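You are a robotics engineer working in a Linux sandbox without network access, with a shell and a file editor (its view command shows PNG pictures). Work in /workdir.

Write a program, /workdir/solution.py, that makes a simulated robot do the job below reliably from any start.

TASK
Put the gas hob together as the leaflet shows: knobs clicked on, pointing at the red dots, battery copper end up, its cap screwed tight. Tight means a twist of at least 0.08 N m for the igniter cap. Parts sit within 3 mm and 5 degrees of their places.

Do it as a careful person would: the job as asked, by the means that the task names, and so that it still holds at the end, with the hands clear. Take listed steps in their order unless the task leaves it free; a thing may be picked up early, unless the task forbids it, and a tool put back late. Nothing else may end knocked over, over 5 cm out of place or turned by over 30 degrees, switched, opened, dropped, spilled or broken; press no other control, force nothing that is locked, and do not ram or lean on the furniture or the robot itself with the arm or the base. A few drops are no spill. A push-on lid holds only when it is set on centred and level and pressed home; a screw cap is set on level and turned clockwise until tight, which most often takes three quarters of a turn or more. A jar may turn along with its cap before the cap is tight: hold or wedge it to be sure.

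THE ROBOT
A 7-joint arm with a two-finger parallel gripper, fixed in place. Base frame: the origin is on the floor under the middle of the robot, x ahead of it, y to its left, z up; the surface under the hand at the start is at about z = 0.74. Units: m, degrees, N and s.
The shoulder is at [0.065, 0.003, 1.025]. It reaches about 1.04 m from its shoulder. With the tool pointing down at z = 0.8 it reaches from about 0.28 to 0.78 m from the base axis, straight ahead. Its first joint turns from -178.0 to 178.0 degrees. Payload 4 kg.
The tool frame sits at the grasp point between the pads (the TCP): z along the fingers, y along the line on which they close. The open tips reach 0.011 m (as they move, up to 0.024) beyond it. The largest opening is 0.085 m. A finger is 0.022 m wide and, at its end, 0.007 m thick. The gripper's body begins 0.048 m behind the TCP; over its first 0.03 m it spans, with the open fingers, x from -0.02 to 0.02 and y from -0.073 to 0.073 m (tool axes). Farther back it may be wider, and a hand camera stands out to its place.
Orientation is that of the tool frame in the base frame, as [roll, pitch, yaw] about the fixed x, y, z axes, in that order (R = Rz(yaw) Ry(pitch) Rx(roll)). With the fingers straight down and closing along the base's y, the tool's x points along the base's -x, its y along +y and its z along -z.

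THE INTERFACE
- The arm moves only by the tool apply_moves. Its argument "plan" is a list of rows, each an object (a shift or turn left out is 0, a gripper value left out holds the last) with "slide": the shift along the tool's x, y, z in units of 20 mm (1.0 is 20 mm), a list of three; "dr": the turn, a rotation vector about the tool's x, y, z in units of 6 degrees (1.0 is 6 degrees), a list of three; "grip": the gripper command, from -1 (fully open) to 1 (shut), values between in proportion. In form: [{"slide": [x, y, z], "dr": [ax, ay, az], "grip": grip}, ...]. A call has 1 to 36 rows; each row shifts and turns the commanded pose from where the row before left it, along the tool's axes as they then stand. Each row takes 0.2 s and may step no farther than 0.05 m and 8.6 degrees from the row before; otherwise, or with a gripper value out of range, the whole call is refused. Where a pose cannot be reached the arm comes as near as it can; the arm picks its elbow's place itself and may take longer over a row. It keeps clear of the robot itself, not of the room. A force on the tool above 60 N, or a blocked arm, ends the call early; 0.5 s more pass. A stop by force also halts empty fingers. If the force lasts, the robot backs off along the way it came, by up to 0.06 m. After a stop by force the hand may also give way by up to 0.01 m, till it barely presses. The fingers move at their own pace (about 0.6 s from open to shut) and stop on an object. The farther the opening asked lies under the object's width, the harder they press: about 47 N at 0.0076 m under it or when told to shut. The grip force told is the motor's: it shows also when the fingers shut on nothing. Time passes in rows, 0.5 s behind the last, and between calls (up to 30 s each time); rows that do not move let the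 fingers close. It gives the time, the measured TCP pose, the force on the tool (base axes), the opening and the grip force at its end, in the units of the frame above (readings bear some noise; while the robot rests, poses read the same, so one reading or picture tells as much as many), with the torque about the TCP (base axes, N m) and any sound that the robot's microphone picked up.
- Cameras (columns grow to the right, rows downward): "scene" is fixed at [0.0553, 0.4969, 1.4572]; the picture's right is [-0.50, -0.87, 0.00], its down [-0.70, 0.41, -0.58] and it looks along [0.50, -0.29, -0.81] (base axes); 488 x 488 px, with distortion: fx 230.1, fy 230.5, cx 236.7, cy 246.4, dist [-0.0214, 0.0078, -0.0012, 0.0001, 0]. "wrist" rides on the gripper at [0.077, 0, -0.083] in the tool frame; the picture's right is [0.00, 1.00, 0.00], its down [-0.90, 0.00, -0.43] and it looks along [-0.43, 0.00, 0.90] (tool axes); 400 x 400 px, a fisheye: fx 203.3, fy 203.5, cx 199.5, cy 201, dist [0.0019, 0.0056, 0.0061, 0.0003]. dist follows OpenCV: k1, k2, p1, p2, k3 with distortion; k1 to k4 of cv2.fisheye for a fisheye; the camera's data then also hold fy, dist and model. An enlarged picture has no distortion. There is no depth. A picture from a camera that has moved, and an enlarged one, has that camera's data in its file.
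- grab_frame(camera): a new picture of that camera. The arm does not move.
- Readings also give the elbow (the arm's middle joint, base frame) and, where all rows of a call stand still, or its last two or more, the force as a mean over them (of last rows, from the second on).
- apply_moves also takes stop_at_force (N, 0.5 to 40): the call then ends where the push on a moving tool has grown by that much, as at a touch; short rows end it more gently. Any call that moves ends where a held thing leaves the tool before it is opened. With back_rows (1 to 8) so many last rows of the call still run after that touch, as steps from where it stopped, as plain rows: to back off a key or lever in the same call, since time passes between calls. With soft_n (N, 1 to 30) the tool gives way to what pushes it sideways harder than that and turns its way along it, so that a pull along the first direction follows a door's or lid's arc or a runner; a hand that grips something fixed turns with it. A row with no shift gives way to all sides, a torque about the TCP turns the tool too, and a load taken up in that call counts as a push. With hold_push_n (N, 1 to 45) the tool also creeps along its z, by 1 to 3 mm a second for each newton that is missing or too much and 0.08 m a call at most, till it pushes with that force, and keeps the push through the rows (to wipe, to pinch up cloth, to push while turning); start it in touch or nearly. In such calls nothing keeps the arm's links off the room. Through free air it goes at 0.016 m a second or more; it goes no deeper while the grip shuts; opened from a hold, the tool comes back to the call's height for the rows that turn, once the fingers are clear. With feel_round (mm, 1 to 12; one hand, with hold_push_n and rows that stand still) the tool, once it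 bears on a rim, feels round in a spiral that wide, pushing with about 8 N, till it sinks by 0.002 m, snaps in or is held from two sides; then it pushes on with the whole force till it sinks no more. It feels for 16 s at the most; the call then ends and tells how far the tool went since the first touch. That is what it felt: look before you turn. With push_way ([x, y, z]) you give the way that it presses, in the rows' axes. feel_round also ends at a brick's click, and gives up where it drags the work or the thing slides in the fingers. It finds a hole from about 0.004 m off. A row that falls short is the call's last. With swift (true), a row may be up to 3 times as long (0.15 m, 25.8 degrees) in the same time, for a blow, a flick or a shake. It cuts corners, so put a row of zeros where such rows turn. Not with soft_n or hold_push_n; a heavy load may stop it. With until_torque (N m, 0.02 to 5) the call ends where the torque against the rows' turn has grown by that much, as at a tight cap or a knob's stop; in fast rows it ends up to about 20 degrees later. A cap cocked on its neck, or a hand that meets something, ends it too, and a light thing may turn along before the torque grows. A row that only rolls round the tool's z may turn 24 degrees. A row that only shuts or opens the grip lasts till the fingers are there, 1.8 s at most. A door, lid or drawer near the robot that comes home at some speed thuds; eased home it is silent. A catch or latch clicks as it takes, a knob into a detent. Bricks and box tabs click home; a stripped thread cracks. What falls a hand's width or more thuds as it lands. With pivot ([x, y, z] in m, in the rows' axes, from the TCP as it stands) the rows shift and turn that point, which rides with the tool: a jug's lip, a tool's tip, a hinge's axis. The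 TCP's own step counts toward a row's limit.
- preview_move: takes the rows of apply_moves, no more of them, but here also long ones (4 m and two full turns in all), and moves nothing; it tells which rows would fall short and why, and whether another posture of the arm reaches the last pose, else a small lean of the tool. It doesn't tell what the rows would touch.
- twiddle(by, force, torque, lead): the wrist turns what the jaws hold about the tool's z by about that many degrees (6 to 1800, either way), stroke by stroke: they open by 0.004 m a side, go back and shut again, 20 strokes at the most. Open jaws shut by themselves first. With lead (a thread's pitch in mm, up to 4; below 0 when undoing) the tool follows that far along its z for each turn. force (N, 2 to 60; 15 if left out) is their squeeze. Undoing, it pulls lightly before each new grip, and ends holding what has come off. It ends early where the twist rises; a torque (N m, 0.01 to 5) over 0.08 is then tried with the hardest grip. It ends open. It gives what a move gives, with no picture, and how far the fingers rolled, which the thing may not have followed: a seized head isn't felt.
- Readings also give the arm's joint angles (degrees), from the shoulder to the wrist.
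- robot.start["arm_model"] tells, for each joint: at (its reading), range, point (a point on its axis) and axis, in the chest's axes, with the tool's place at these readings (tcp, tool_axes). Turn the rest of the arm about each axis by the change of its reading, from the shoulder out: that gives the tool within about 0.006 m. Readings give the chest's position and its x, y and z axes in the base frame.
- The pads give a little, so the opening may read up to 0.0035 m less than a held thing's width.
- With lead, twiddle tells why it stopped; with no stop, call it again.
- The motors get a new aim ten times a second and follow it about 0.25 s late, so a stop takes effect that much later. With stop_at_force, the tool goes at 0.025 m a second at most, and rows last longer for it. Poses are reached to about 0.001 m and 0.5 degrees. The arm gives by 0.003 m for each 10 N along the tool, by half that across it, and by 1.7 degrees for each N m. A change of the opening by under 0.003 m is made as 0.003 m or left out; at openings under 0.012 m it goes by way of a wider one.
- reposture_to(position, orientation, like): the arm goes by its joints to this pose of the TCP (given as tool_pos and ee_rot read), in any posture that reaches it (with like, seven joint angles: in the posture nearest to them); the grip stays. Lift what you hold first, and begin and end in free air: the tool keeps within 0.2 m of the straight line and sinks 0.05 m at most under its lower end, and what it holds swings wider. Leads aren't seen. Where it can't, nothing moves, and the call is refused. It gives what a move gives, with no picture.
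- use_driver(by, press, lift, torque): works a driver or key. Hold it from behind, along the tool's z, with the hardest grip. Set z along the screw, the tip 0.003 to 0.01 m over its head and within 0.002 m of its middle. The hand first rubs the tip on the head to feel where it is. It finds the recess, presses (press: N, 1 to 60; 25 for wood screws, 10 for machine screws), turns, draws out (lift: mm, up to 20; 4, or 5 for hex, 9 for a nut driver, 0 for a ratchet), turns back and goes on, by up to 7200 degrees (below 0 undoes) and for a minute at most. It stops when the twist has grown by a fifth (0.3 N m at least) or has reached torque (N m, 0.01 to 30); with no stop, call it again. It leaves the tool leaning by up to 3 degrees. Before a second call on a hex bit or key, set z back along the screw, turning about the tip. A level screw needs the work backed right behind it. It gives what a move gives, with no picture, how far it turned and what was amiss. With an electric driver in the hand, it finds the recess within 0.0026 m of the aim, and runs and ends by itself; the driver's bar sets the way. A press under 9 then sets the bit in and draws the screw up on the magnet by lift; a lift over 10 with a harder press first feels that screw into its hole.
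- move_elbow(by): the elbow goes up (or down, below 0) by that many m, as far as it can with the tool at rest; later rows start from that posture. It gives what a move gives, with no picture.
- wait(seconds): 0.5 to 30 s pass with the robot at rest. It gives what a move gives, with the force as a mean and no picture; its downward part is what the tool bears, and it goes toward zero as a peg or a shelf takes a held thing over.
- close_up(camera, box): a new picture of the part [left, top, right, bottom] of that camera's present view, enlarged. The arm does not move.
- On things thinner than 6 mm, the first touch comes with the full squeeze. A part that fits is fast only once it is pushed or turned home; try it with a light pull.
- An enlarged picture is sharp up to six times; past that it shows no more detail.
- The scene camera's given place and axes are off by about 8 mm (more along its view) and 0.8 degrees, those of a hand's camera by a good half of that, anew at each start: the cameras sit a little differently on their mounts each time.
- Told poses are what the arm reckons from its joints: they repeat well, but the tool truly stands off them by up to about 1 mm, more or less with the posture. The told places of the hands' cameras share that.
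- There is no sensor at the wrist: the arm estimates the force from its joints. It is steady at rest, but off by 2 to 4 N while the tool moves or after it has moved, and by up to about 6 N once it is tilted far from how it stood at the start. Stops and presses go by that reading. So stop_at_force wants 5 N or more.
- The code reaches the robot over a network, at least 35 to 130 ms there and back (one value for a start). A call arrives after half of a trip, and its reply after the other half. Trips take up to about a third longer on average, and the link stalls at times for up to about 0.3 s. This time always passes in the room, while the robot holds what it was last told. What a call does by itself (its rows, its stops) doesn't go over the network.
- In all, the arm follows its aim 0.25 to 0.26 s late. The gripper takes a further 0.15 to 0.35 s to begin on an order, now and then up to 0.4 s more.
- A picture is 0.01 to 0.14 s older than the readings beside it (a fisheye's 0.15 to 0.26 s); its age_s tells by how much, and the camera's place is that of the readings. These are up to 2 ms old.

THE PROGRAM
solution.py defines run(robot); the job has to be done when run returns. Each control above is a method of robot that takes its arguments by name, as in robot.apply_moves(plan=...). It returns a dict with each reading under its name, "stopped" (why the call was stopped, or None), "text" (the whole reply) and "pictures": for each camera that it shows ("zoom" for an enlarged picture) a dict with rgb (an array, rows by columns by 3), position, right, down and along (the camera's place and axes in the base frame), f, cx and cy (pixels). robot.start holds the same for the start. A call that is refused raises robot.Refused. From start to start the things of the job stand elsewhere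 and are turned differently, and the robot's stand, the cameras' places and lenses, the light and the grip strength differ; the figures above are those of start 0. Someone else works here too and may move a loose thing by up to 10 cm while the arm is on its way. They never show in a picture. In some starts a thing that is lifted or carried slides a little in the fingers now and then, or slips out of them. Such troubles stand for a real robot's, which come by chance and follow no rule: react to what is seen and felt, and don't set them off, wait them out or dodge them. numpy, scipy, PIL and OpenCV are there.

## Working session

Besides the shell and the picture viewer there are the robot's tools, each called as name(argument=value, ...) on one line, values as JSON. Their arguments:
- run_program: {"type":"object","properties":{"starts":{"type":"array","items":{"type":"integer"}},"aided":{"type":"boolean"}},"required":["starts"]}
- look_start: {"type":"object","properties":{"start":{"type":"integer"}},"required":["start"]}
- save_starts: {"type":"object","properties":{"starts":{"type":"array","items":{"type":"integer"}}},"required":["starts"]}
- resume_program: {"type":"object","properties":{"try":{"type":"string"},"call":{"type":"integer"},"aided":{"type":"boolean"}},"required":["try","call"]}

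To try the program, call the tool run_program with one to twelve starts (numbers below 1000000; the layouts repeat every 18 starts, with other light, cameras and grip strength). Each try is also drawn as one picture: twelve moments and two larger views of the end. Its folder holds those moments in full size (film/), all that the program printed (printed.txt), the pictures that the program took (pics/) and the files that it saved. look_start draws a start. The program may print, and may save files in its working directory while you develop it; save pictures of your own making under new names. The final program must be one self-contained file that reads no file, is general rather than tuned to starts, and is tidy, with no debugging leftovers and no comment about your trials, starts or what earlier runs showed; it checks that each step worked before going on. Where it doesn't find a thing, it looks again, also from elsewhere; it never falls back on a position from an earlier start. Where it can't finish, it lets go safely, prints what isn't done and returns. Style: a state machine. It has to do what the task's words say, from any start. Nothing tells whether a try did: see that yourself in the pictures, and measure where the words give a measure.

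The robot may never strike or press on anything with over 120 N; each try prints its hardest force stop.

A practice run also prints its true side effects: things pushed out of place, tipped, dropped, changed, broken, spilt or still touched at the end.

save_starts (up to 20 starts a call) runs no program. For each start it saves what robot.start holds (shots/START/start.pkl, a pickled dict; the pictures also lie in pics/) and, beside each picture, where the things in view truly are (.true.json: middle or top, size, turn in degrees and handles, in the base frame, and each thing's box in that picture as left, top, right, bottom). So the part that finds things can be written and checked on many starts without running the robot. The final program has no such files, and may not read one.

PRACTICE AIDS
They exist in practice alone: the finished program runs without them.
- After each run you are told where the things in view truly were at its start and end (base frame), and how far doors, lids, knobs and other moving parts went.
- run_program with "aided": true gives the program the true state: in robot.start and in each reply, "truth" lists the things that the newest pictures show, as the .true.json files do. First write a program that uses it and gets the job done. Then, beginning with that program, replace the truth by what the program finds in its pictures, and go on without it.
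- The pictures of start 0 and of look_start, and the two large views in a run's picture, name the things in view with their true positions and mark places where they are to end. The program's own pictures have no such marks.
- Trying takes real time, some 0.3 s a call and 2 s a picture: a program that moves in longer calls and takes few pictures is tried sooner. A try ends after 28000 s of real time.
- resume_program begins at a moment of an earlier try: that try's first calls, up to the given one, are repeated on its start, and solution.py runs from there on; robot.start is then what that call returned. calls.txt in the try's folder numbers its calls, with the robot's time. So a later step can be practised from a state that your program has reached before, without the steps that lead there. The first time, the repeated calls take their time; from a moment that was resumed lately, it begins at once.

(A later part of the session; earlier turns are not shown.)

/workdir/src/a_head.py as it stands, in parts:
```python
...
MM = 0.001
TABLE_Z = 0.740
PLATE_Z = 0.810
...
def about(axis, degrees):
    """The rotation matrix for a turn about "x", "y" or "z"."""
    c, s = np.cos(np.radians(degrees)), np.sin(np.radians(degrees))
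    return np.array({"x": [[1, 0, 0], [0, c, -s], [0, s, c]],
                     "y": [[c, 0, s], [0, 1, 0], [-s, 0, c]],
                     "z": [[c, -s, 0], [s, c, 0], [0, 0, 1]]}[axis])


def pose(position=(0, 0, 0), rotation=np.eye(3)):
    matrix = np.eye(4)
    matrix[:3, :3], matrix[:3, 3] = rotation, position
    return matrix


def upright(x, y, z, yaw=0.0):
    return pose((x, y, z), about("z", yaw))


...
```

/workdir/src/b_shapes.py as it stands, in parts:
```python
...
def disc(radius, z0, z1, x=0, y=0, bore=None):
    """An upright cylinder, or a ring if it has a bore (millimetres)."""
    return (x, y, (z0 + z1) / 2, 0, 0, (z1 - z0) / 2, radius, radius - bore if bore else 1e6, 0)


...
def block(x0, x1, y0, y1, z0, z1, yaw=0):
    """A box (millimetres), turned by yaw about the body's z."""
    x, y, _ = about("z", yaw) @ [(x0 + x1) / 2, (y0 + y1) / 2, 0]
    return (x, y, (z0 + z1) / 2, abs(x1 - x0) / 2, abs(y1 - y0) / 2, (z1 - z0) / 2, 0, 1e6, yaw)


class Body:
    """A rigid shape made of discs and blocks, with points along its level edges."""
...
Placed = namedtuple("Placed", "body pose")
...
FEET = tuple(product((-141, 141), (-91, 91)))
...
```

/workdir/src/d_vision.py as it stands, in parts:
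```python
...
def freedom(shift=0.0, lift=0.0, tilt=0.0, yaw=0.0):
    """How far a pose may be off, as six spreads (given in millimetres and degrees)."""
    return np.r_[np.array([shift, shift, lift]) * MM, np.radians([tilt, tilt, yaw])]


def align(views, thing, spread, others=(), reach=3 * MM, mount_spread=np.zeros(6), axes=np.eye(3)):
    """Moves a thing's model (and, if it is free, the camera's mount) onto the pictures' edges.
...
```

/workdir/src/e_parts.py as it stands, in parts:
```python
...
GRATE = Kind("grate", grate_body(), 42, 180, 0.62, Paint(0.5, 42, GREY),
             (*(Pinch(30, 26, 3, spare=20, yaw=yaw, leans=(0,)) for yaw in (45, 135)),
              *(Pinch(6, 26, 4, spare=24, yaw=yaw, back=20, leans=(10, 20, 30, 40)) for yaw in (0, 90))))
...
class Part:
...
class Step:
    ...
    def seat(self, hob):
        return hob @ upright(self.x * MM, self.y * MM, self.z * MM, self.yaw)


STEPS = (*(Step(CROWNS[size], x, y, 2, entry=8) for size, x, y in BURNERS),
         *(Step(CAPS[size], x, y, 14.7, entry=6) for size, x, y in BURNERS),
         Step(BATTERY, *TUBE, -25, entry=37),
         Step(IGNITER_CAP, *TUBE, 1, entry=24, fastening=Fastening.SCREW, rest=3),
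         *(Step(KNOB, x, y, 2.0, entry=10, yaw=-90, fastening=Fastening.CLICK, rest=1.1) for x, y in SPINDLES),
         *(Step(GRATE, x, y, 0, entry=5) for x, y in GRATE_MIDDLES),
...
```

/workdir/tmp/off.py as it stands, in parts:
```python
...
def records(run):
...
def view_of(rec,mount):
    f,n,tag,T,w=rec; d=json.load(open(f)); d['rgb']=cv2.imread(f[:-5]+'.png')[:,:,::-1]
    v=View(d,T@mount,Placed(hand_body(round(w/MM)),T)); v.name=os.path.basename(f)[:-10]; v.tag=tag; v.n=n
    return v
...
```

```bash
cd /workdir; cat src/dev_log.py src/dev_trace.py; cat tmp/summ.py tmp/pics.py tmp/off.py tmp/gr0.py; ls tmp
```

```text
class Logged:
    """dev: logs every call"""
    SKIP = ('time_s','tool_pos','ee_rot','ft_force','moment','gripper_width','grasp_force','joint angles','stopped','text','elbow','chest position','chest axes','truth','pictures','mean force',"joints allow a turn about the tool's z of")
    def __init__(s, robot):
        s._r = robot; s.start = robot.start; s.Refused = robot.Refused; s.out = open('log.txt', 'w', buffering=1); s.n = 0; s.truth = robot.start.get('truth'); s.views = open('views.jsonl', 'w', buffering=1); s.last = robot.start; s.tag = ''
    def say(s, *a):
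        print('   #', *a, file=s.out)
    def __getattr__(s, name):
        def call(**k):
            s.n += 1
            try:
                r = getattr(s._r, name)(**k)
            except s._r.Refused as e:
                print(s.n, name, 'REFUSED', e, file=s.out); raise
            if 'truth' in r: s.truth = r['truth']
            a = {x: (len(v) if x == 'plan' else v) for x, v in k.items() if x not in ('camera', 'like', 'position', 'orientation')}
            if name == 'close_up':
                import json; print(json.dumps([s.n, s.tag, s.last['tool_pos'], s.last['ee_rot'], s.last['gripper_width']]), file=s.views)
            if 'tool_pos' in r:
                s.last = r
                print(s.n, name[:5], ' '.join(f'{x}={v}' for x, v in a.items()), f"t{r['time_s']}", np.round(np.array(r['tool_pos']) * 1000, 1).tolist(), r['ee_rot'], 'F', r['ft_force'], 'M', r['moment'], 'w', round(r['gripper_width'] * 1000, 1), 'g', r['grasp_force'],
                      'q', np.round(r['joint angles']).astype(int).tolist(), (r['stopped'] or '')[:60], [(x[:20], str(v)[:110]) for x, v in r.items() if x not in s.SKIP and not x.startswith('stopped in')] or '', file=s.out)
            else:
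                print(s.n, name, a, file=s.out)
            return r
        return call
np.set_printoptions(precision=4, suppress=True, linewidth=170)


_align = align
def align(views, thing, spread, others=(), *a, **k):
    f = _align(views, thing, spread, others, *a, **k)
    import sys
    caller = sys._getframe(1).f_code.co_name
    if caller in ('approach', 'hob_as_seen', 'check', 'calibrate', 'find_hob'):
        d = inverse(thing.pose) @ f.pose
        _LOG.say(caller, 'fit s%.2f v%.2f' % (f.support, f.shown), 'd', np.round((f.pose - thing.pose)[:3, 3] * 1000, 1).tolist(), 'r', np.round(turn_between(np.eye(4), d), 1).tolist())
    return f

def _wrap(name):
    inner = getattr(Assembly, name)
    def outer(self, *a, **k):
        import time
        t = time.process_time()
        if name.upper() in State.__members__: _LOG.tag = name
        r = inner(self, *a, **k)
        if name == 'measure_held':
            d = self.move.grasp @ inverse(self.arm.pose) @ r.pose
            _LOG.say('held s%.2f v%.2f' % (r.support, r.shown), 'd', np.round(d[:3, 3] * 1000, 1).tolist(), 'r', np.round(turn_between(np.eye(4), d), 1).tolist())
            return r
        x = ''
        if name == 'plan' and self.move:
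            m = self.move; x = '==== %s at %s fitting %s pinch w%s yaw%s lean %d cost %.1f' % (self.part.kind.name, np.round(self.part.pose[:3, 3], 3).tolist(), self.fitting, m.pinch.width, m.pinch.yaw, round(np.degrees(np.arctan2(m.grasp[2, 0], -m.grasp[2, 2]))), m.cost)
        if name in ('seat', 'click', 'screw'): x = 'height left %.1f' % self.height_left()
        if name in ('survey', 'recover'): x = [(p.kind.name, *np.round(p.pose[:3, 3], 3).tolist(), round(float(p.quality), 2)) for p in self.scene.loose]
        if name == 'calibrate': np.savez('cal.npz', hob=self.scene.hob, mount=self.eye.mount)
        _LOG.say(name, '->', r.name, '%.1fs' % (time.process_time() - t), x)
        return r
    setattr(Assembly, name, outer)
for _n in [s.name.lower() for s in State if s is not State.DONE] + ['measure_held']: _wrap(_n)

def run(robot):
    global _LOG
    _LOG = Logged(robot)
    Assembly(_LOG).run()
import sys,re,ast,glob
import numpy as np
for d in sys.argv[1:]:
    L=open(d+'/log.txt').read().split('\n'); cur=''; out=[]; call=''
    for l in L:
        if not l.startswith('   #'):
            if l: call=l.split()[0]
            if 'left the tool' in l or 'REFUSED' in l or 'out of reach' in l or 'above 60' in l or 'blocked' in l: out.append(f'{call} {cur}: '+re.sub(r' \[[^]]*\] F.* w ',' w ',l)[len(call):220])
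            m=re.search(r"'heard', '([^']*)'",l)
            if m and m[1]!='snap': out.append(f'{call} {cur}: heard {m[1]}')
            if 'feel_round' in l: out.append(f'{call} {cur}: feel')
            if 'twidd' in l: out.append('tw'+re.search(r"rolled', '([^']*)'",l)[1]+('!' if 'twist' in l else ''))
            continue
        l=l[5:]
        m=re.search(r'==== (.*) at (\[.*\]) fitting (\w+) pinch (.*) cost',l)
        if m: cur=m[1].replace('burner ','').replace('medium','med').replace('large','lg').replace('small','sm')
        m=re.match(r'(\w+) (?:fit )?s([\d.]+) v([\d.]+) d (\[.*?\]) r (\[.*\])',l)
        if m:
            dd=np.array(ast.literal_eval(m[4])); r=np.array(ast.literal_eval(m[5])); s=float(m[2])
            if m[1]=='held' and (abs(dd).max()>1.8 or abs(r).max()>2.5 or s<0.65): out.append(f'{call} {cur}: held s{s} {dd.tolist()} {r.tolist()}')
            if m[1]=='check' and (abs(dd).max()>1.5 or abs(r).max()>2 or s<0.68): out.append(f'{call} {cur}: CHECK s{s} {dd.tolist()} {r.tolist()}')
            if m[1]=='approach' and (abs(dd).max()>2 or s<0.7): out.append(f'{call} {cur}: approach s{s} {dd.tolist()}')
        m=re.match(r'(\w+) -> (\w+) \S+ ?(.*)',l)
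        if m:
            if m[2] in('RECOVER',) or (m[1],m[2]) in (('seat','AIM'),('click','AIM'),('approach','CHOOSE'),('choose','CHOOSE'),('choose','SURVEY'),('plan','CHOOSE'),('calibrate','FIND_HOB')): out.append(f'{call} {cur}: {m[1]}->{m[2]} {m[3][:30]}')
            if m[1]=='seat' and cur=='igniter cap' and m[2]=='SCREW': out.append('ign '+m[3][12:])
    txt=open(d+'/printed.txt').read().strip()[-300:]
    print('==',d,call,'calls:',txt); 
    if len(out)>26: out=out[:22]+['...']+out[-3:]
    print('   '+'\n   '.join(out).replace('\n   tw',' tw'))
# usage: pics.py cols size run:call run:call ...   (nearest zoom picture at or after that call)
exec(open('/workdir/tmp/off.py').read())
ims=[]
for a in sys.argv[3:]:
    run,call=a.split(':'); run=glob.glob('/workdir/runs/'+run.replace('_','_start'))[0]
    for c in call.split(','):
        r=[r for r in records(run) if r[1]>=int(c)][0]
        im=cv2.imread(r[0][:-5]+'.png'); im=cv2.resize(im,(int(sys.argv[2]),)*2,interpolation=cv2.INTER_CUBIC); cv2.putText(im,f'{a.split(":")[0]} {r[1]} {r[2]}',(3,14),0,0.5,(255,255,0),1); ims.append(im)
sheet(ims,int(sys.argv[1]))
# offline helpers
import glob,json,re,ast,os,time,sys
exec(''.join(open(f).read() for f in sorted(glob.glob('/workdir/src/[a-z]_*.py'))))
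np.set_printoptions(precision=4,suppress=True,linewidth=170)
def T_of(p,r): return pose(p,Rotation.from_euler('xyz',r,degrees=True).as_matrix())
def nominal():
    a=np.radians(25.5); return pose([0.077,0,-0.083],np.column_stack([[0,1,0],[-np.cos(a),0,-np.sin(a)],[-np.sin(a),0,np.cos(a)]]))
def records(run):
    fs=sorted(glob.glob(run+'/pics/*zoom.json'),key=lambda f:int(os.path.basename(f).split('_')[0])); out=[]
    if os.path.exists(run+'/views.jsonl'):
        for l in open(run+'/views.jsonl'):
            n,tag,p,r,w=json.loads(l); out.append((n,tag,T_of(p,r),w))
    else:
        for l in open(run+'/log.txt'):
            m=re.search(r't[\d.]+ (\[.*?\]) (\[.*?\]).* w ([\d.]+) g',l)
            if m: T=T_of(np.array(ast.literal_eval(m[1]))/1000,ast.literal_eval(m[2])); w=float(m[3])/1000
            if 'close_up' in l: out.append((int(l.split()[0]),'',T,w))
    return [(f,*o) for f,o in zip(fs[len(fs)-len(out):],out)]
def view_of(rec,mount):
    f,n,tag,T,w=rec; d=json.load(open(f)); d['rgb']=cv2.imread(f[:-5]+'.png')[:,:,::-1]
    v=View(d,T@mount,Placed(hand_body(round(w/MM)),T)); v.name=os.path.basename(f)[:-10]; v.tag=tag; v.n=n
    return v
def draw(v,things,others=(),text='',scale=1):
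    im=cv2.resize(v.rgb[:,:,::-1].astype(np.uint8),None,fx=scale,fy=scale,interpolation=cv2.INTER_CUBIC)
    for t in things:
        ch,_=v.edges_of(t,[o for o in others if o is not t])
        if not len(ch): continue
        px,nr=v.outline(t,ch); size=v.pixel_size(t.pose[:3,3]); g=v.nearest_edges(px,nr,max(0.7*MM/size,2))
        for p,e in zip(px,g):
            cv2.circle(im,(int(round((p.real+.5)*scale-.5)),int(round((p.imag+.5)*scale-.5))),1 if size<0.3*MM or scale>1 else 0,(0,255,0) if abs(e)<max(.5*MM/size,1) else (255,0,255),-1)
    cv2.putText(im,v.name+' '+text,(3,14),0,0.5,(255,255,0),1)
    return im
def sheet(ims,cols,out='tmp/m.png',size=None):
    if size: ims=[cv2.resize(i,(size,size),interpolation=cv2.INTER_AREA) for i in ims]
    ims=list(ims)
    while len(ims)%cols: ims.append(np.zeros_like(ims[0]))
    cv2.imwrite(out,np.vstack([np.hstack(ims[i:i+cols]) for i in range(0,len(ims),cols)]))
exec(open('/workdir/tmp/det0.py').read())
ims=[]
def load(run,call):
    run=glob.glob('/workdir/runs/'+run.replace('_','_start'))[0]; c=np.load(run+'/cal.npz')
    return view_of([r for r in records(run) if r[1]>=call][0],c['mount']),c['hob']
for run,call,where in (('017_0',329,(0.611,-0.332,TABLE_Z,3)),('017_3',309,15),('017_3',326,(0.599,-0.292,TABLE_Z,-8)),('017_5',319,(0.637,-0.367,TABLE_Z,0)),('017_5',361,16),('017_2',279,(0.5,0.145,PLATE_Z+0.049,0)),('017_0',334,(0.5,-0.005,PLATE_Z+0.057,0)),('017_5',356,(0.5,-0.005,PLATE_Z+0.057,0))):
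    v,hob=load(run,call); P=STEPS[where-1].seat(hob) if isinstance(where,int) else upright(*where)
    f=max([align([v],Part(GRATE,P@pose((0,0,0),about('y',a))),freedom(2,3,2,2),reach=3*MM) for a in (0,6,-6)],key=lambda f:f.support)
    t=f's{f.support:.2f} v{f.shown:.2f}'; print(run,call,t,np.round((f.pose-P)[:3,3]*1000,1),turn_between(P,f.pose).round(1))
    ims.append(draw(v,[Part(GRATE,f.pose)],text=t,scale=2))
sheet(ims[4:],2)
ba0.py
ba1.py
ba2.py
ba3.py
ba4.py
core.py
d0.npy
det0.py
det1.pkl
det1.py
det2.py
det3.py
det4.py
det5.py
det6.py
exp1.py
exp2.py
exp3.py
gr0.py
hobpics.pkl
kin.py
lib0.py
lib1.py
m.png
m2.png
mont.py
off.py
ov.py
pics.py
plan0.py
plan1.py
plan2.py
q1.py
q2.py
q3.py
sheet.py
sheet_scene0.png
sheet_scene1.png
sheet_scene2.png
sheet_wrist0.png
sheet_wrist1.png
sheet_wrist2.png
summ.py
t1.py
t2.py
vis0.py
```

```bash
cd /workdir; cat tmp/det0.py; time python tmp/gr0.py; grep -n "grate" -A32 runs/017_start5/log.txt | cut -c1-220 | sed -n 1,75p
```

```text
exec(open('/workdir/tmp/off.py').read())
import pickle
NAMES={'pan grate':'grate','coffee pot trivet':'trivet','igniter battery':'battery','hob knob':'knob','igniter cap':'igniter'}
def truth(start):
    out=[]
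    for f in glob.glob(f'/workdir/shots/{start%18}/pics/*.true.json'):
        for t in json.load(open(f))['things']:
            n=t['name']; w=n.split(); n=NAMES.get(n) or f'{w[-1]} {w[0]}'
            e=(n,tuple(t['centre'][:2]),t['yaw'])
            if e not in out: out.append(e)
    return out
def survey_runs():
    for run in sorted(glob.glob('/workdir/runs/01[45]_start*')):
        c=np.load(run+'/cal.npz'); vs=[view_of(r,c['mount']) for r in records(run) if r[2]=='tile']
        yield int(run.split('start')[1]),c['hob'],vs
def ground(v,z):
    c=v.camera; d=c[:3,:3]@[(200-v.centre.real)/v.focal,(200-v.centre.imag)/v.focal,1]; return c[:3,3]+d*(z-c[2,3])/d[2]
017_0 329 s0.81 v0.92 [-1.  -0.5 -0.1] [ 0.2  0.5 -0.1]
017_3 309 s0.68 v0.79 [-0.3  0.5 -0.9] [0.  0.1 0.1]
017_3 326 s0.74 v0.92 [ 0.9  0.5 -1.3] [ 0.   0.  -0.3]
017_5 319 s0.76 v0.92 [-0.9  0.8 -0.1] [ 0.1  0.3 -0.7]
017_5 361 s0.69 v0.92 [1.2 0.9 0.1] [ 0.9 -0.  -0. ]
017_2 279 s0.61 v0.71 [-2.5  0.6 -2.5] [-0.1  4.   0. ]
017_0 334 s0.51 v0.72 [-0.5 -0.2 -0.1] [0.3 0.1 0. ]
017_5 356 s0.53 v0.75 [-0.8  0.8  0.9] [ 0.6  0.1 -0.1]
39:   # survey -> CHOOSE 25.7s [('battery', 0.5, -0.514, 0.74, 0.95), ('igniter cap', 0.583, -0.517, 0.74, 0.95), ('medium crown', 0.28, 0.103, 0.74, 0.91), ('trivet', 0.344, -0.538, 0.74, 0.89), ('knob', 0.418, 0.647, 0
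40-34 apply plan=26 t91.0 [350.5, 366.5, 1079.3] [-180.0, -8.9, 51.4] F [-0.1, -1.7, -0.8] M [0.17, -0.03, 0.17] w 85.3 g 0.0 q [23, 19, -41, 82, 15, 74, -13]  
41-35 repos  t93.6 [351.7, 365.9, 1080.2] [-179.9, -8.7, 51.4] F [-1.0, -0.4, 1.0] M [0.05, -0.03, 0.17] w 85.3 g 0.1 q [50, 15, -2, 83, 0, 73, 0]  
42-36 close_up {'box': [132, 89, 269, 225]}
43-   # choose -> PLAN 2.5s 
44-   # plan -> APPROACH 0.2s ==== large crown at [0.37, 0.39, 0.74] fitting True pinch w60 yaw0 lean 0 cost 1.9
45-37 apply plan=12 t99.9 [370.0, 389.8, 826.0] [-179.9, -0.1, 44.9] F [0.8, -1.0, 0.0] M [0.21, 0.06, 0.11] w 76.3 g 0.0 q [51, 39, 0, 94, 0, 47, -6]  
46-38 close_up {'box': [138, 132, 267, 261]}
47-   # approach fit s0.99 v1.00 d [-0.0, -1.1, 0.0] r [0.0, 0.0, 0.0]
48-   # approach -> GRIP 0.1s 
49-39 apply plan=16 stop_at_force=6 t104.0 [370.3, 388.8, 769.0] [-179.9, -0.1, 45.0] F [-0.4, -0.9, 1.5] M [0.3, -0.11, 0.12] w 76.0 g 0.1 q [51, 45, 0, 96, 0, 39, -6]  
50-40 apply plan=3 t105.8 [370.1, 389.1, 769.2] [179.8, -0.1, 45.0] F [0.2, -1.3, 2.6] M [0.33, 0.0, 0.11] w 59.7 g 42.4 q [52, 45, 0, 96, 0, 39, -6]  
51-   # grip -> CARRY 0.0s 
52-41 apply plan=6 t107.7 [370.0, 390.1, 872.8] [-179.8, 0.3, 44.9] F [-1.4, -0.3, -1.5] M [0.03, -0.15, 0.15] w 59.7 g 43.4 q [51, 36, 0, 90, 0, 54, -6]  
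53-42 apply plan=9 t110.1 [426.5, 194.9, 873.3] [179.7, -0.2, 15.2] F [-0.9, -0.1, -1.8] M [-0.06, -0.14, 0.28] w 59.7 g 42.3 q [34, 26, 8, 108, -4, 46, -8]  
54-   # carry -> AIM 0.0s 
55-43 close_up {'box': [117, 127, 289, 299]}
56-   # held s0.99 v0.97 d [0.2, -0.3, 0.6] r [-0.3, -0.1, 0.0]
57-   # hob_as_seen fit s0.99 v0.10 d [-0.4, -0.7, 0.0] r [0.0, 0.0, 0.0]
58-44 apply plan=4 t111.8 [426.2, 194.9, 860.7] [-179.8, 0.1, 15.2] F [0.9, -0.5, -0.4] M [0.04, 0.12, 0.21] w 59.7 g 42.5 q [33, 28, 7, 108, -5, 44, -8]  
59-   # aim -> SEAT 0.2s 
60-45 apply plan=8 stop_at_force=6 t114.2 [426.3, 195.0, 840.8] [-179.7, 0.0, 15.3] F [-0.6, -2.2, 1.7] M [0.34, 0.06, 0.24] w 59.7 g 42.8 q [32, 30, 7, 110, -6, 41, -7] stopped in row 8: the force on the tool changed by
61-   # seat -> LET_GO 0.0s height left 0.2
62-46 apply plan=3 t115.9 [426.2, 195.0, 840.8] [-179.8, 0.0, 15.2] F [-0.4, -1.9, 1.6] M [0.3, 0.04, 0.22] w 76.0 g 0.0 q [32, 30, 7, 110, -6, 41, -7]  
63-47 apply plan=6 t117.7 [426.3, 194.4, 890.4] [-179.8, 0.0, 15.2] F [-0.1, -0.8, -1.4] M [0.1, -0.04, 0.2] w 76.0 g 0.1 q [33, 25, 7, 106, -4, 49, -8]  
64-   # let_go -> CHECK 0.0s 
65-48 close_up {'box': [120, 118, 284, 282]}
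66-   # hob_as_seen fit s0.91 v0.15 d [-0.3, -1.0, -0.1] r [0.0, 0.0, -0.0]
67-   # check fit s0.97 v1.00 d [0.5, 0.2, -0.1] r [-0.0, 0.2, 0.0]
68-   # check -> CHOOSE 0.1s 
69-49 apply plan=11 t120.8 [358.6, 140.5, 1079.5] [179.9, -0.2, 24.9] F [0.3, -0.1, 1.6] M [0.01, -0.04, 0.09] w 76.0 g 0.0 q [32, 2, 7, 98, 0, 80, 0]  
70-50 close_up {'box': [137, 117, 266, 246]}
71-   # choose -> PLAN 2.2s 
--
510:   # plan -> APPROACH 0.1s ==== grate at [0.612, 0.462, 0.74] fitting True pinch w6 yaw0 lean 10 cost 2.8
511-279 apply plan=13 t727.4 [587.7, 458.3, 840.5] [179.9, -10.1, 9.8] F [0.0, 0.4, 1.2] M [0.05, -0.06, 0.16] w 28.4 g 0.1 q [50, 58, 18, 52, -12, 63, -27]  
512-280 close_up {'box': [0, 0, 400, 400]}
513-   # approach fit s0.70 v0.81 d [-0.2, -0.0, 0.0] r [0.0, 0.0, -0.1]
514-   # approach -> GRIP 0.1s 
515-281 apply plan=14 stop_at_force=6 t731.0 [587.9, 458.1, 792.1] [179.9, -10.1, 9.8] F [-0.1, -1.0, 1.3] M [0.27, -0.1, 0.3] w 28.4 g 0.1 q [50, 61, 18, 54, -12, 57, -27]  
516-282 apply plan=3 t732.7 [587.9, 458.1, 792.2] [-180.0, -10.1, 9.9] F [-0.1, -0.5, 1.7] M [0.27, -0.12, 0.39] w 6.1 g 42.5 q [50, 61, 18, 54, -12, 57, -27]  
517-   # grip -> CARRY 0.0s 
518-283 apply plan=6 t735.3 [587.7, 458.5, 910.8] [-179.9, -9.8, 9.7] F [-1.1, 0.9, -6.0] M [-0.09, -0.02, 0.18] w 6.1 g 42.6 q [50, 55, 20, 45, -12, 73, -27]  
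519-284 apply plan=12 t738.3 [474.4, 195.1, 909.8] [180.0, -9.9, -0.1] F [0.4, 0.2, -6.8] M [0.18, 0.12, 0.1] w 6.1 g 42.5 q [47, 24, 25, 106, -9, 43, -18]  
520-   # carry -> AIM 0.0s 
521-285 close_up {'box': [0, 0, 400, 400]}
522-   # held s0.60 v0.73 d [0.1, -0.1, -0.6] r [0.2, -0.2, 0.0]
523-   # hob_as_seen fit s0.67 v0.53 d [-0.0, -0.1, -0.3] r [0.0, 0.0, 0.0]
524-286 apply plan=6 t741.1 [474.4, 195.2, 879.4] [180.0, -9.9, -0.1] F [-1.0, -0.4, -6.7] M [0.11, 0.11, 0.11] w 6.1 g 42.4 q [45, 27, 24, 109, -10, 38, -17]  
525-   # aim -> SEAT 0.9s 
526-287 apply plan=7 stop_at_force=6 t743.4 [474.8, 194.8, 861.8] [-180.0, -10.1, -0.1] F [-1.4, 0.0, -5.3] M [0.17, -0.1, 0.16] w 6.1 g 42.4 q [44, 29, 23, 110, -11, 35, -17] stopped in row 7: the force on the tool chan
527-   # seat -> LET_GO 0.0s height left -0.7
528-288 apply plan=3 t745.1 [474.8, 194.8, 861.8] [-180.0, -10.1, -0.1] F [-0.9, 0.3, 0.3] M [0.12, -0.1, 0.03] w 29.9 g 0.2 q [44, 29, 23, 110, -11, 35, -17]  
529-289 apply plan=6 t747.7 [474.8, 194.9, 911.8] [179.9, -10.1, -0.1] F [-0.1, 1.1, 0.3] M [0.07, -0.03, 0.02] w 29.9 g 0.0 q [46, 24, 24, 106, -8, 43, -19]  
530-   # let_go -> CHECK 0.0s 
531-290 close_up {'box': [0, 0, 400, 400]}
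532-   # hob_as_seen fit s0.67 v0.51 d [-0.2, -0.3, 0.0] r [0.0, 0.0, -0.0]
533-   # check fit s0.67 v0.79 d [0.5, 0.1, -0.5] r [0.0, 0.4, -0.2]
534-   # check -> CHOOSE 0.2s 
535-291 apply plan=21 t752.8 [569.7, -320.7, 1080.2] [179.6, -16.7, -32.1] F [-1.0, 0.0, 0.6] M [0.03, -0.13, 0.07] w 29.9 g 0.2 q [-12, 31, 38, 66, -22, 72, 14]  
536-292 repos  t755.3 [566.6, -321.6, 1080.4] [179.9, -16.9, -32.2] F [-0.8, -0.5, 0.2] M [0.14, -0.22, 0.16] w 29.9 g 0.1 q [-32, 28, 1, 66, 0, 69, 0]  
537-293 close_up {'box': [86, 47, 314, 275]}
538-   # choose -> PLAN 1.2s 
539:   # plan -> APPROACH 0.1s ==== grate at [0.636, -0.366, 0.74] fitting True pinch w30 yaw135 lean 0 cost 0.7
540-294 apply plan=12 t760.4 [636.1, -365.3, 837.7] [-179.9, -0.1, -45.5] F [0.1, 0.6, -0.3] M [-0.03, 0.05, 0.03] w 49.9 g 0.0 q [-31, 63, 4, 40, -4, 77, -11]  
541-295 close_up {'box': [0, 0, 400, 400]}
542-   # approach fit s0.60 v0.92 d [-0.2, 0.1, 0.0] r [0.0, 0.0, -0.2]
543-   # approach -> CHOOSE 0.1s 
544-296 apply plan=12 t764.0 [566.9, -321.3, 1080.4] [179.8, -16.7, -32.5] F [-0.4, -1.1, 2.3] M [0.27, -0.08, 0.13] w 49.9 g 0.1 q [-31, 28, 2, 66, -1, 70, 1]  
545-297 close_up {'box': [86, 47, 314, 275]}
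546-   # choose -> PLAN 1.2s 
547:   # plan -> APPROACH 0.1s ==== grate at [0.636, -0.366, 0.74] fitting True pinch w30 yaw135 lean 0 cost 0.7
548-298 apply plan=12 t768.6 [635.9, -365.7, 838.0] [-179.9, 0.0, -45.5] F [-0.7, -0.4, 0.6] M [0.22, -0.08, 0.13] w 49.9 g 0.0 q [-31, 63, 5, 40, -5, 78, -11]  
549-299 close_up {'box': [0, 0, 400, 400]}
550-   # approach fit s0.61 v0.92 d [-0.3, 0.1, 0.0] r [0.0, 0.0, -0.2]
real	0m1.875s
user	0m1.780s
sys	0m0.204s
```

View /workdir/tmp/m.png

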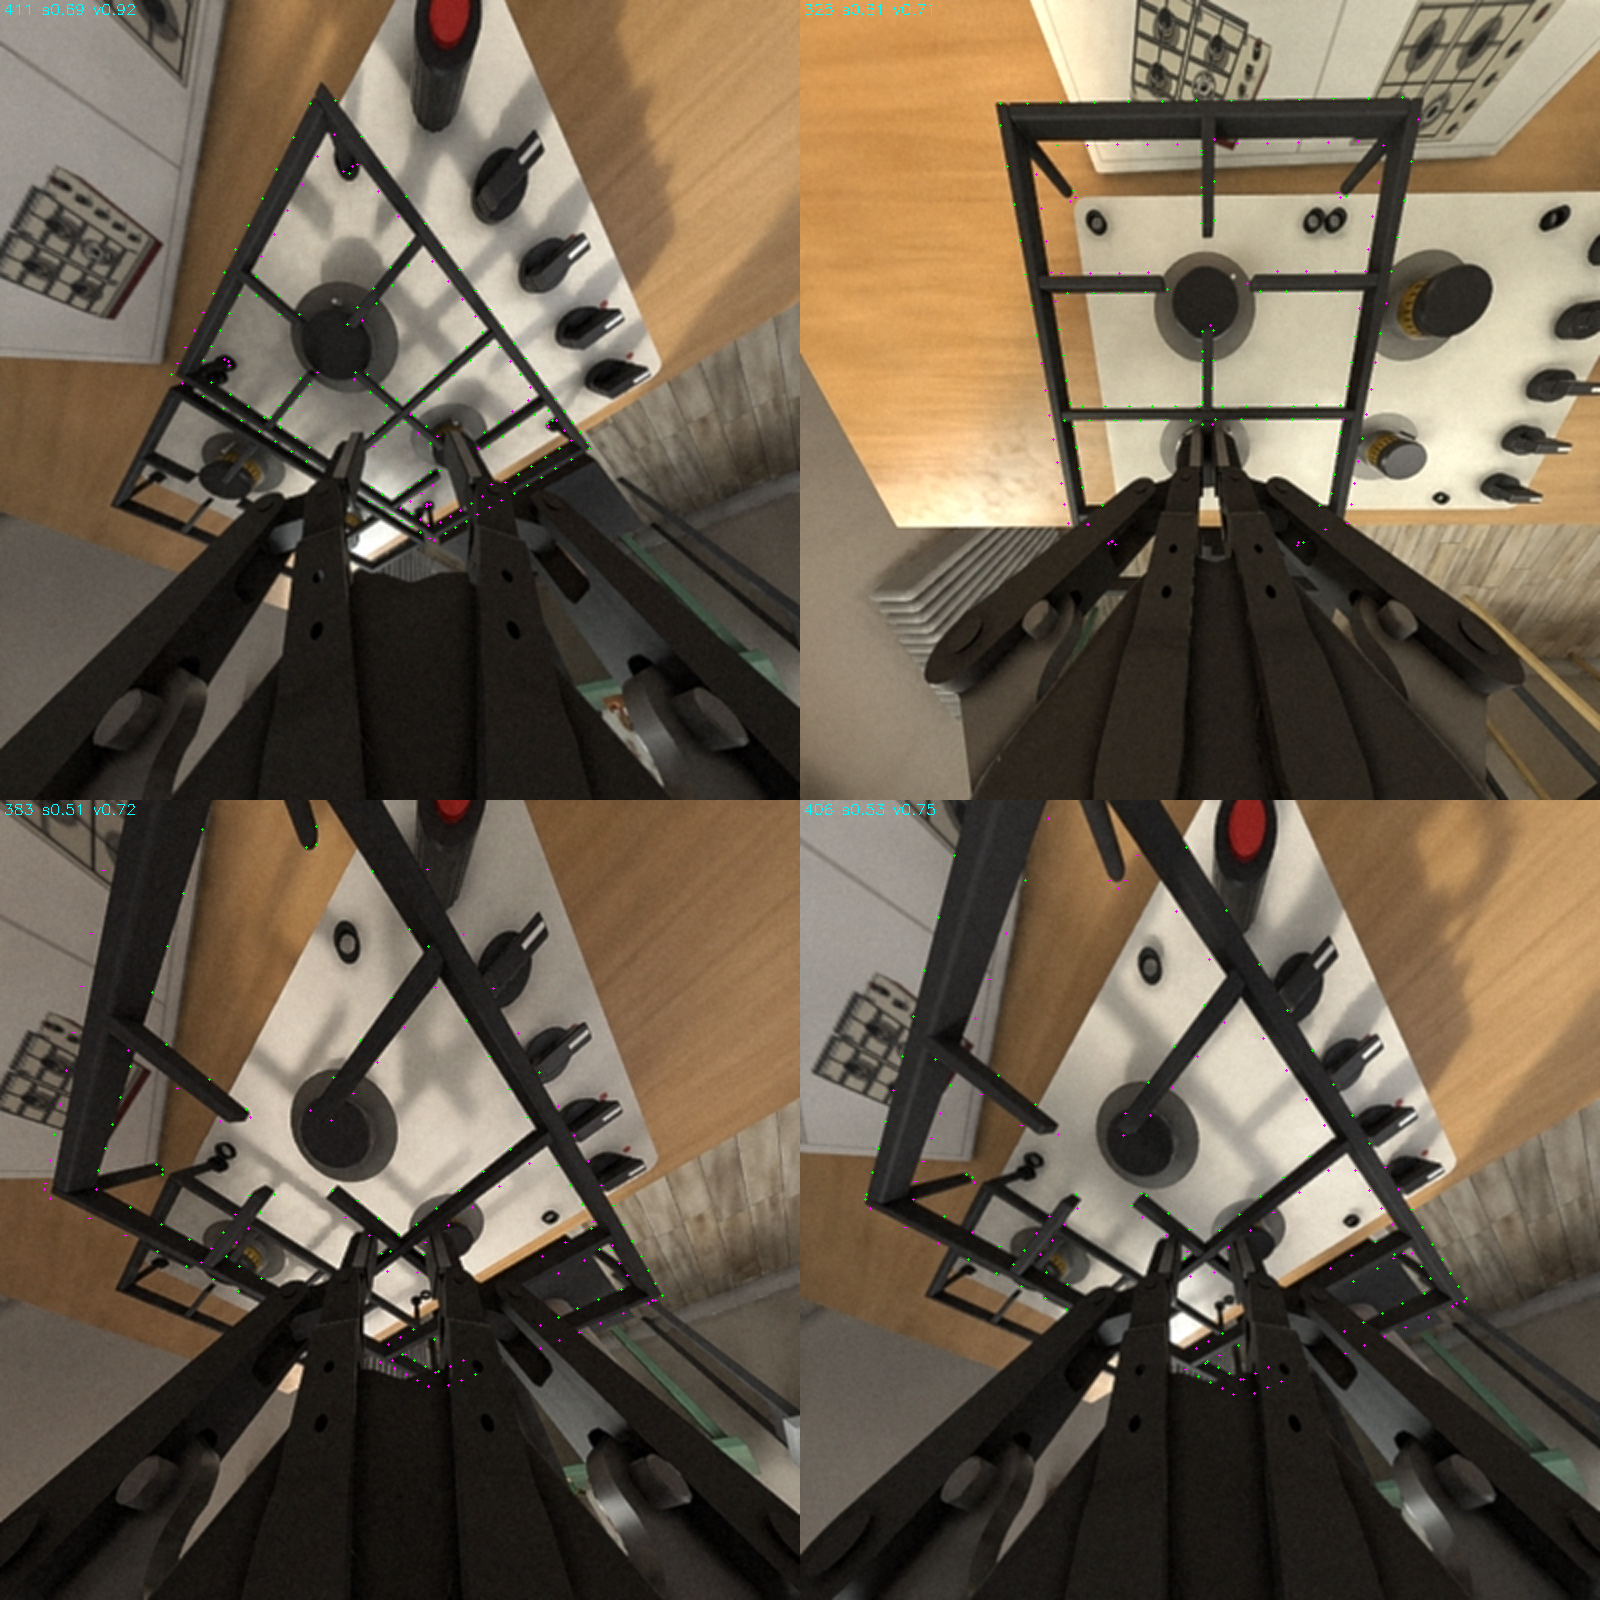

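```bash
cd /workdir; cat > tmp/gr1.py <<'EOF'
exec(open('/workdir/tmp/det0.py').read())
def load(run,call):
    run=glob.glob('/workdir/runs/'+run.replace('_','_start'))[0]; c=np.load(run+'/cal.npz')
    return view_of([r for r in records(run) if r[1]>=call][0],c['mount']),c['hob']
def gb(zf=32,zi=32,top=42,w=3,wi=3,X=141,Y=91,fr=3.5,fz=0,fy=23,topi=42,ax=50,bx=96):
    bars = [block(-X-w, X+w, y - w, y + w, zf, top) for y in (-Y, Y)]
    bars += [block(x - w, x + w, -Y+w, Y-w, zf, top) for x in (-X, X)]
    bars += [block(-wi,wi, -Y+w, Y-w, zi, topi)]
    for side in (-1, 1):
        bars += [block(x - wi, x + wi, side * fy, side * (Y-w), zi, topi) for x in (-73, 73)]
        bars += [block(side * a, side * b, -wi, wi, zi, topi) for a, b in ((wi, ax), (bx, X-w))]
    return Body(bars + [disc(fr, fz, zf, x, y) for x, y in FEET], spacing=5.0, plain=True)
cases=[]
for run,call,where in (('017_0',329,(0.611,-0.332,TABLE_Z,3)),('017_3',309,15),('017_3',326,(0.599,-0.292,TABLE_Z,-8)),('017_5',319,(0.637,-0.367,TABLE_Z,0)),('017_5',361,16),('017_2',279,(0.5,0.145,PLATE_Z+0.049,0)),('017_0',334,(0.5,-0.005,PLATE_Z+0.057,0)),('017_5',356,(0.5,-0.005,PLATE_Z+0.057,0)),('017_5',285,(0.5,0.195,PLATE_Z+0.05,0))):
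    v,hob=load(run,call); P=STEPS[where-1].seat(hob) if isinstance(where,int) else upright(*where)
    f=max([align([v],Part(GRATE,P@pose((0,0,0),about('y',a))),freedom(2,3,2,2),reach=3*MM) for a in (0,6,-6)],key=lambda f:f.support)
    cases.append((v,f.pose))
def score(**k):
    b=gb(**k); out=[]
    for v,P in cases:
        f=align([v],Placed(b,P),freedom(2,3,2,2),reach=2*MM); out.append(f.support)
    return np.array(out)
par=dict(zf=32,zi=32,top=42,w=3,wi=3,X=141,Y=91,fr=3.5,fz=0,fy=23,topi=42,ax=50,bx=96)
best=score(**par).mean(); print(best)
for it in range(2):
  for k in par:
    res=[]
    for d in (-2,-1,-0.5,0.5,1,2):
        if k in('w','wi','fr'): d/=2
        p=dict(par); p[k]+=d; res.append((score(**p).mean(),p[k]))
    print(k,par[k],round(best,3),[(round(s,3),x) for s,x in res])
    s,x=max(res)
    if s>best+0.004: best=s; par[k]=x
print(par,score(**par).round(2))
EOF
time python tmp/gr1.py
```

```text
0.6450720107113064
zf 32 0.645 [(np.float64(0.613), 30), (np.float64(0.619), 31), (np.float64(0.635), 31.5), (np.float64(0.674), 32.5), (np.float64(0.769), 33), (np.float64(0.773), 34)]
zi 32 0.773 [(np.float64(0.71), 30), (np.float64(0.739), 31), (np.float64(0.753), 31.5), (np.float64(0.791), 32.5), (np.float64(0.805), 33), (np.float64(0.824), 34)]
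top 42 0.824 [(np.float64(0.776), 40), (np.float64(0.822), 41), (np.float64(0.828), 41.5), (np.float64(0.815), 42.5), (np.float64(0.784), 43), (np.float64(0.691), 44)]
w 3 0.824 [(np.float64(0.745), 2.0), (np.float64(0.805), 2.5), (np.float64(0.823), 2.75), (np.float64(0.812), 3.25), (np.float64(0.724), 3.5), (np.float64(0.676), 4.0)]
wi 3 0.824 [(np.float64(0.791), 2.0), (np.float64(0.826), 2.5), (np.float64(0.823), 2.75), (np.float64(0.818), 3.25), (np.float64(0.785), 3.5), (np.float64(0.671), 4.0)]
X 141 0.824 [(np.float64(0.748), 139), (np.float64(0.834), 140), (np.float64(0.827), 140.5), (np.float64(0.824), 141.5), (np.float64(0.804), 142), (np.float64(0.741), 143)]
Y 91 0.834 [(np.float64(0.784), 89), (np.float64(0.838), 90), (np.float64(0.835), 90.5), (np.float64(0.807), 91.5), (np.float64(0.77), 92), (np.float64(0.703), 93)]
fr 3.5 0.838 [(np.float64(0.836), 2.5), (np.float64(0.839), 3.0), (np.float64(0.839), 3.25), (np.float64(0.836), 3.75), (np.float64(0.837), 4.0), (np.float64(0.829), 4.5)]
fz 0 0.838 [(np.float64(0.823), -2), (np.float64(0.835), -1), (np.float64(0.831), -0.5), (np.float64(0.84), 0.5), (np.float64(0.84), 1), (np.float64(0.841), 2)]
fy 23 0.838 [(np.float64(0.829), 21), (np.float64(0.834), 22), (np.float64(0.836), 22.5), (np.float64(0.839), 23.5), (np.float64(0.839), 24), (np.float64(0.836), 25)]
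topi 42 0.838 [(np.float64(0.82), 40), (np.float64(0.839), 41), (np.float64(0.84), 41.5), (np.float64(0.836), 42.5), (np.float64(0.804), 43), (np.float64(0.756), 44)]
ax 50 0.838 [(np.float64(0.837), 48), (np.float64(0.839), 49), (np.float64(0.84), 49.5), (np.float64(0.837), 50.5), (np.float64(0.836), 51), (np.float64(0.834), 52)]
bx 96 0.838 [(np.float64(0.835), 94), (np.float64(0.835), 95), (np.float64(0.837), 95.5), (np.float64(0.839), 96.5), (np.float64(0.837), 97), (np.float64(0.835), 98)]
zf 34 0.838 [(np.float64(0.663), 32), (np.float64(0.737), 33), (np.float64(0.827), 33.5), (np.float64(0.828), 34.5), (np.float64(0.812), 35), (np.float64(0.778), 36)]
zi 34 0.838 [(np.float64(0.779), 32), (np.float64(0.824), 33), (np.float64(0.839), 33.5), (np.float64(0.838), 34.5), (np.float64(0.838), 35), (np.float64(0.83), 36)]
top 42 0.838 [(np.float64(0.759), 40), (np.float64(0.806), 41), (np.float64(0.834), 41.5), (np.float64(0.819), 42.5), (np.float64(0.753), 43), (np.float64(0.679), 44)]
w 3 0.838 [(np.float64(0.749), 2.0), (np.float64(0.81), 2.5), (np.float64(0.827), 2.75), (np.float64(0.805), 3.25), (np.float64(0.696), 3.5), (np.float64(0.684), 4.0)]
wi 3 0.838 [(np.float64(0.802), 2.0), (np.float64(0.838), 2.5), (np.float64(0.839), 2.75), (np.float64(0.823), 3.25), (np.float64(0.778), 3.5), (np.float64(0.693), 4.0)]
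X 140 0.838 [(np.float64(0.734), 138), (np.float64(0.816), 139), (np.float64(0.831), 139.5), (np.float64(0.817), 140.5), (np.float64(0.793), 141), (np.float64(0.756), 142)]
Y 90 0.838 [(np.float64(0.67), 88), (np.float64(0.784), 89), (np.float64(0.815), 89.5), (np.float64(0.835), 90.5), (np.float64(0.834), 91), (np.float64(0.77), 92)]
fr 3.5 0.838 [(np.float64(0.836), 2.5), (np.float64(0.839), 3.0), (np.float64(0.839), 3.25), (np.float64(0.836), 3.75), (np.float64(0.837), 4.0), (np.float64(0.829), 4.5)]
fz 0 0.838 [(np.float64(0.823), -2), (np.float64(0.835), -1), (np.float64(0.831), -0.5), (np.float64(0.84), 0.5), (np.float64(0.84), 1), (np.float64(0.841), 2)]
fy 23 0.838 [(np.float64(0.829), 21), (np.float64(0.834), 22), (np.float64(0.836), 22.5), (np.float64(0.839), 23.5), (np.float64(0.839), 24), (np.float64(0.836), 25)]
topi 42 0.838 [(np.float64(0.82), 40), (np.float64(0.839), 41), (np.float64(0.84), 41.5), (np.float64(0.836), 42.5), (np.float64(0.804), 43), (np.float64(0.756), 44)]
ax 50 0.838 [(np.float64(0.837), 48), (np.float64(0.839), 49), (np.float64(0.84), 49.5), (np.float64(0.837), 50.5), (np.float64(0.836), 51), (np.float64(0.834), 52)]
bx 96 0.838 [(np.float64(0.835), 94), (np.float64(0.835), 95), (np.float64(0.837), 95.5), (np.float64(0.839), 96.5), (np.float64(0.837), 97), (np.float64(0.835), 98)]
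{'zf': 34, 'zi': 34, 'top': 42, 'w': 3, 'wi': 3, 'X': 140, 'Y': 90, 'fr': 3.5, 'fz': 0, 'fy': 23, 'topi': 42, 'ax': 50, 'bx': 96} [0.87 0.8  0.9  0.89 0.79 0.91 0.77 0.78 0.83]
real	0m41.604s
user	0m36.609s
sys	0m5.170s
```

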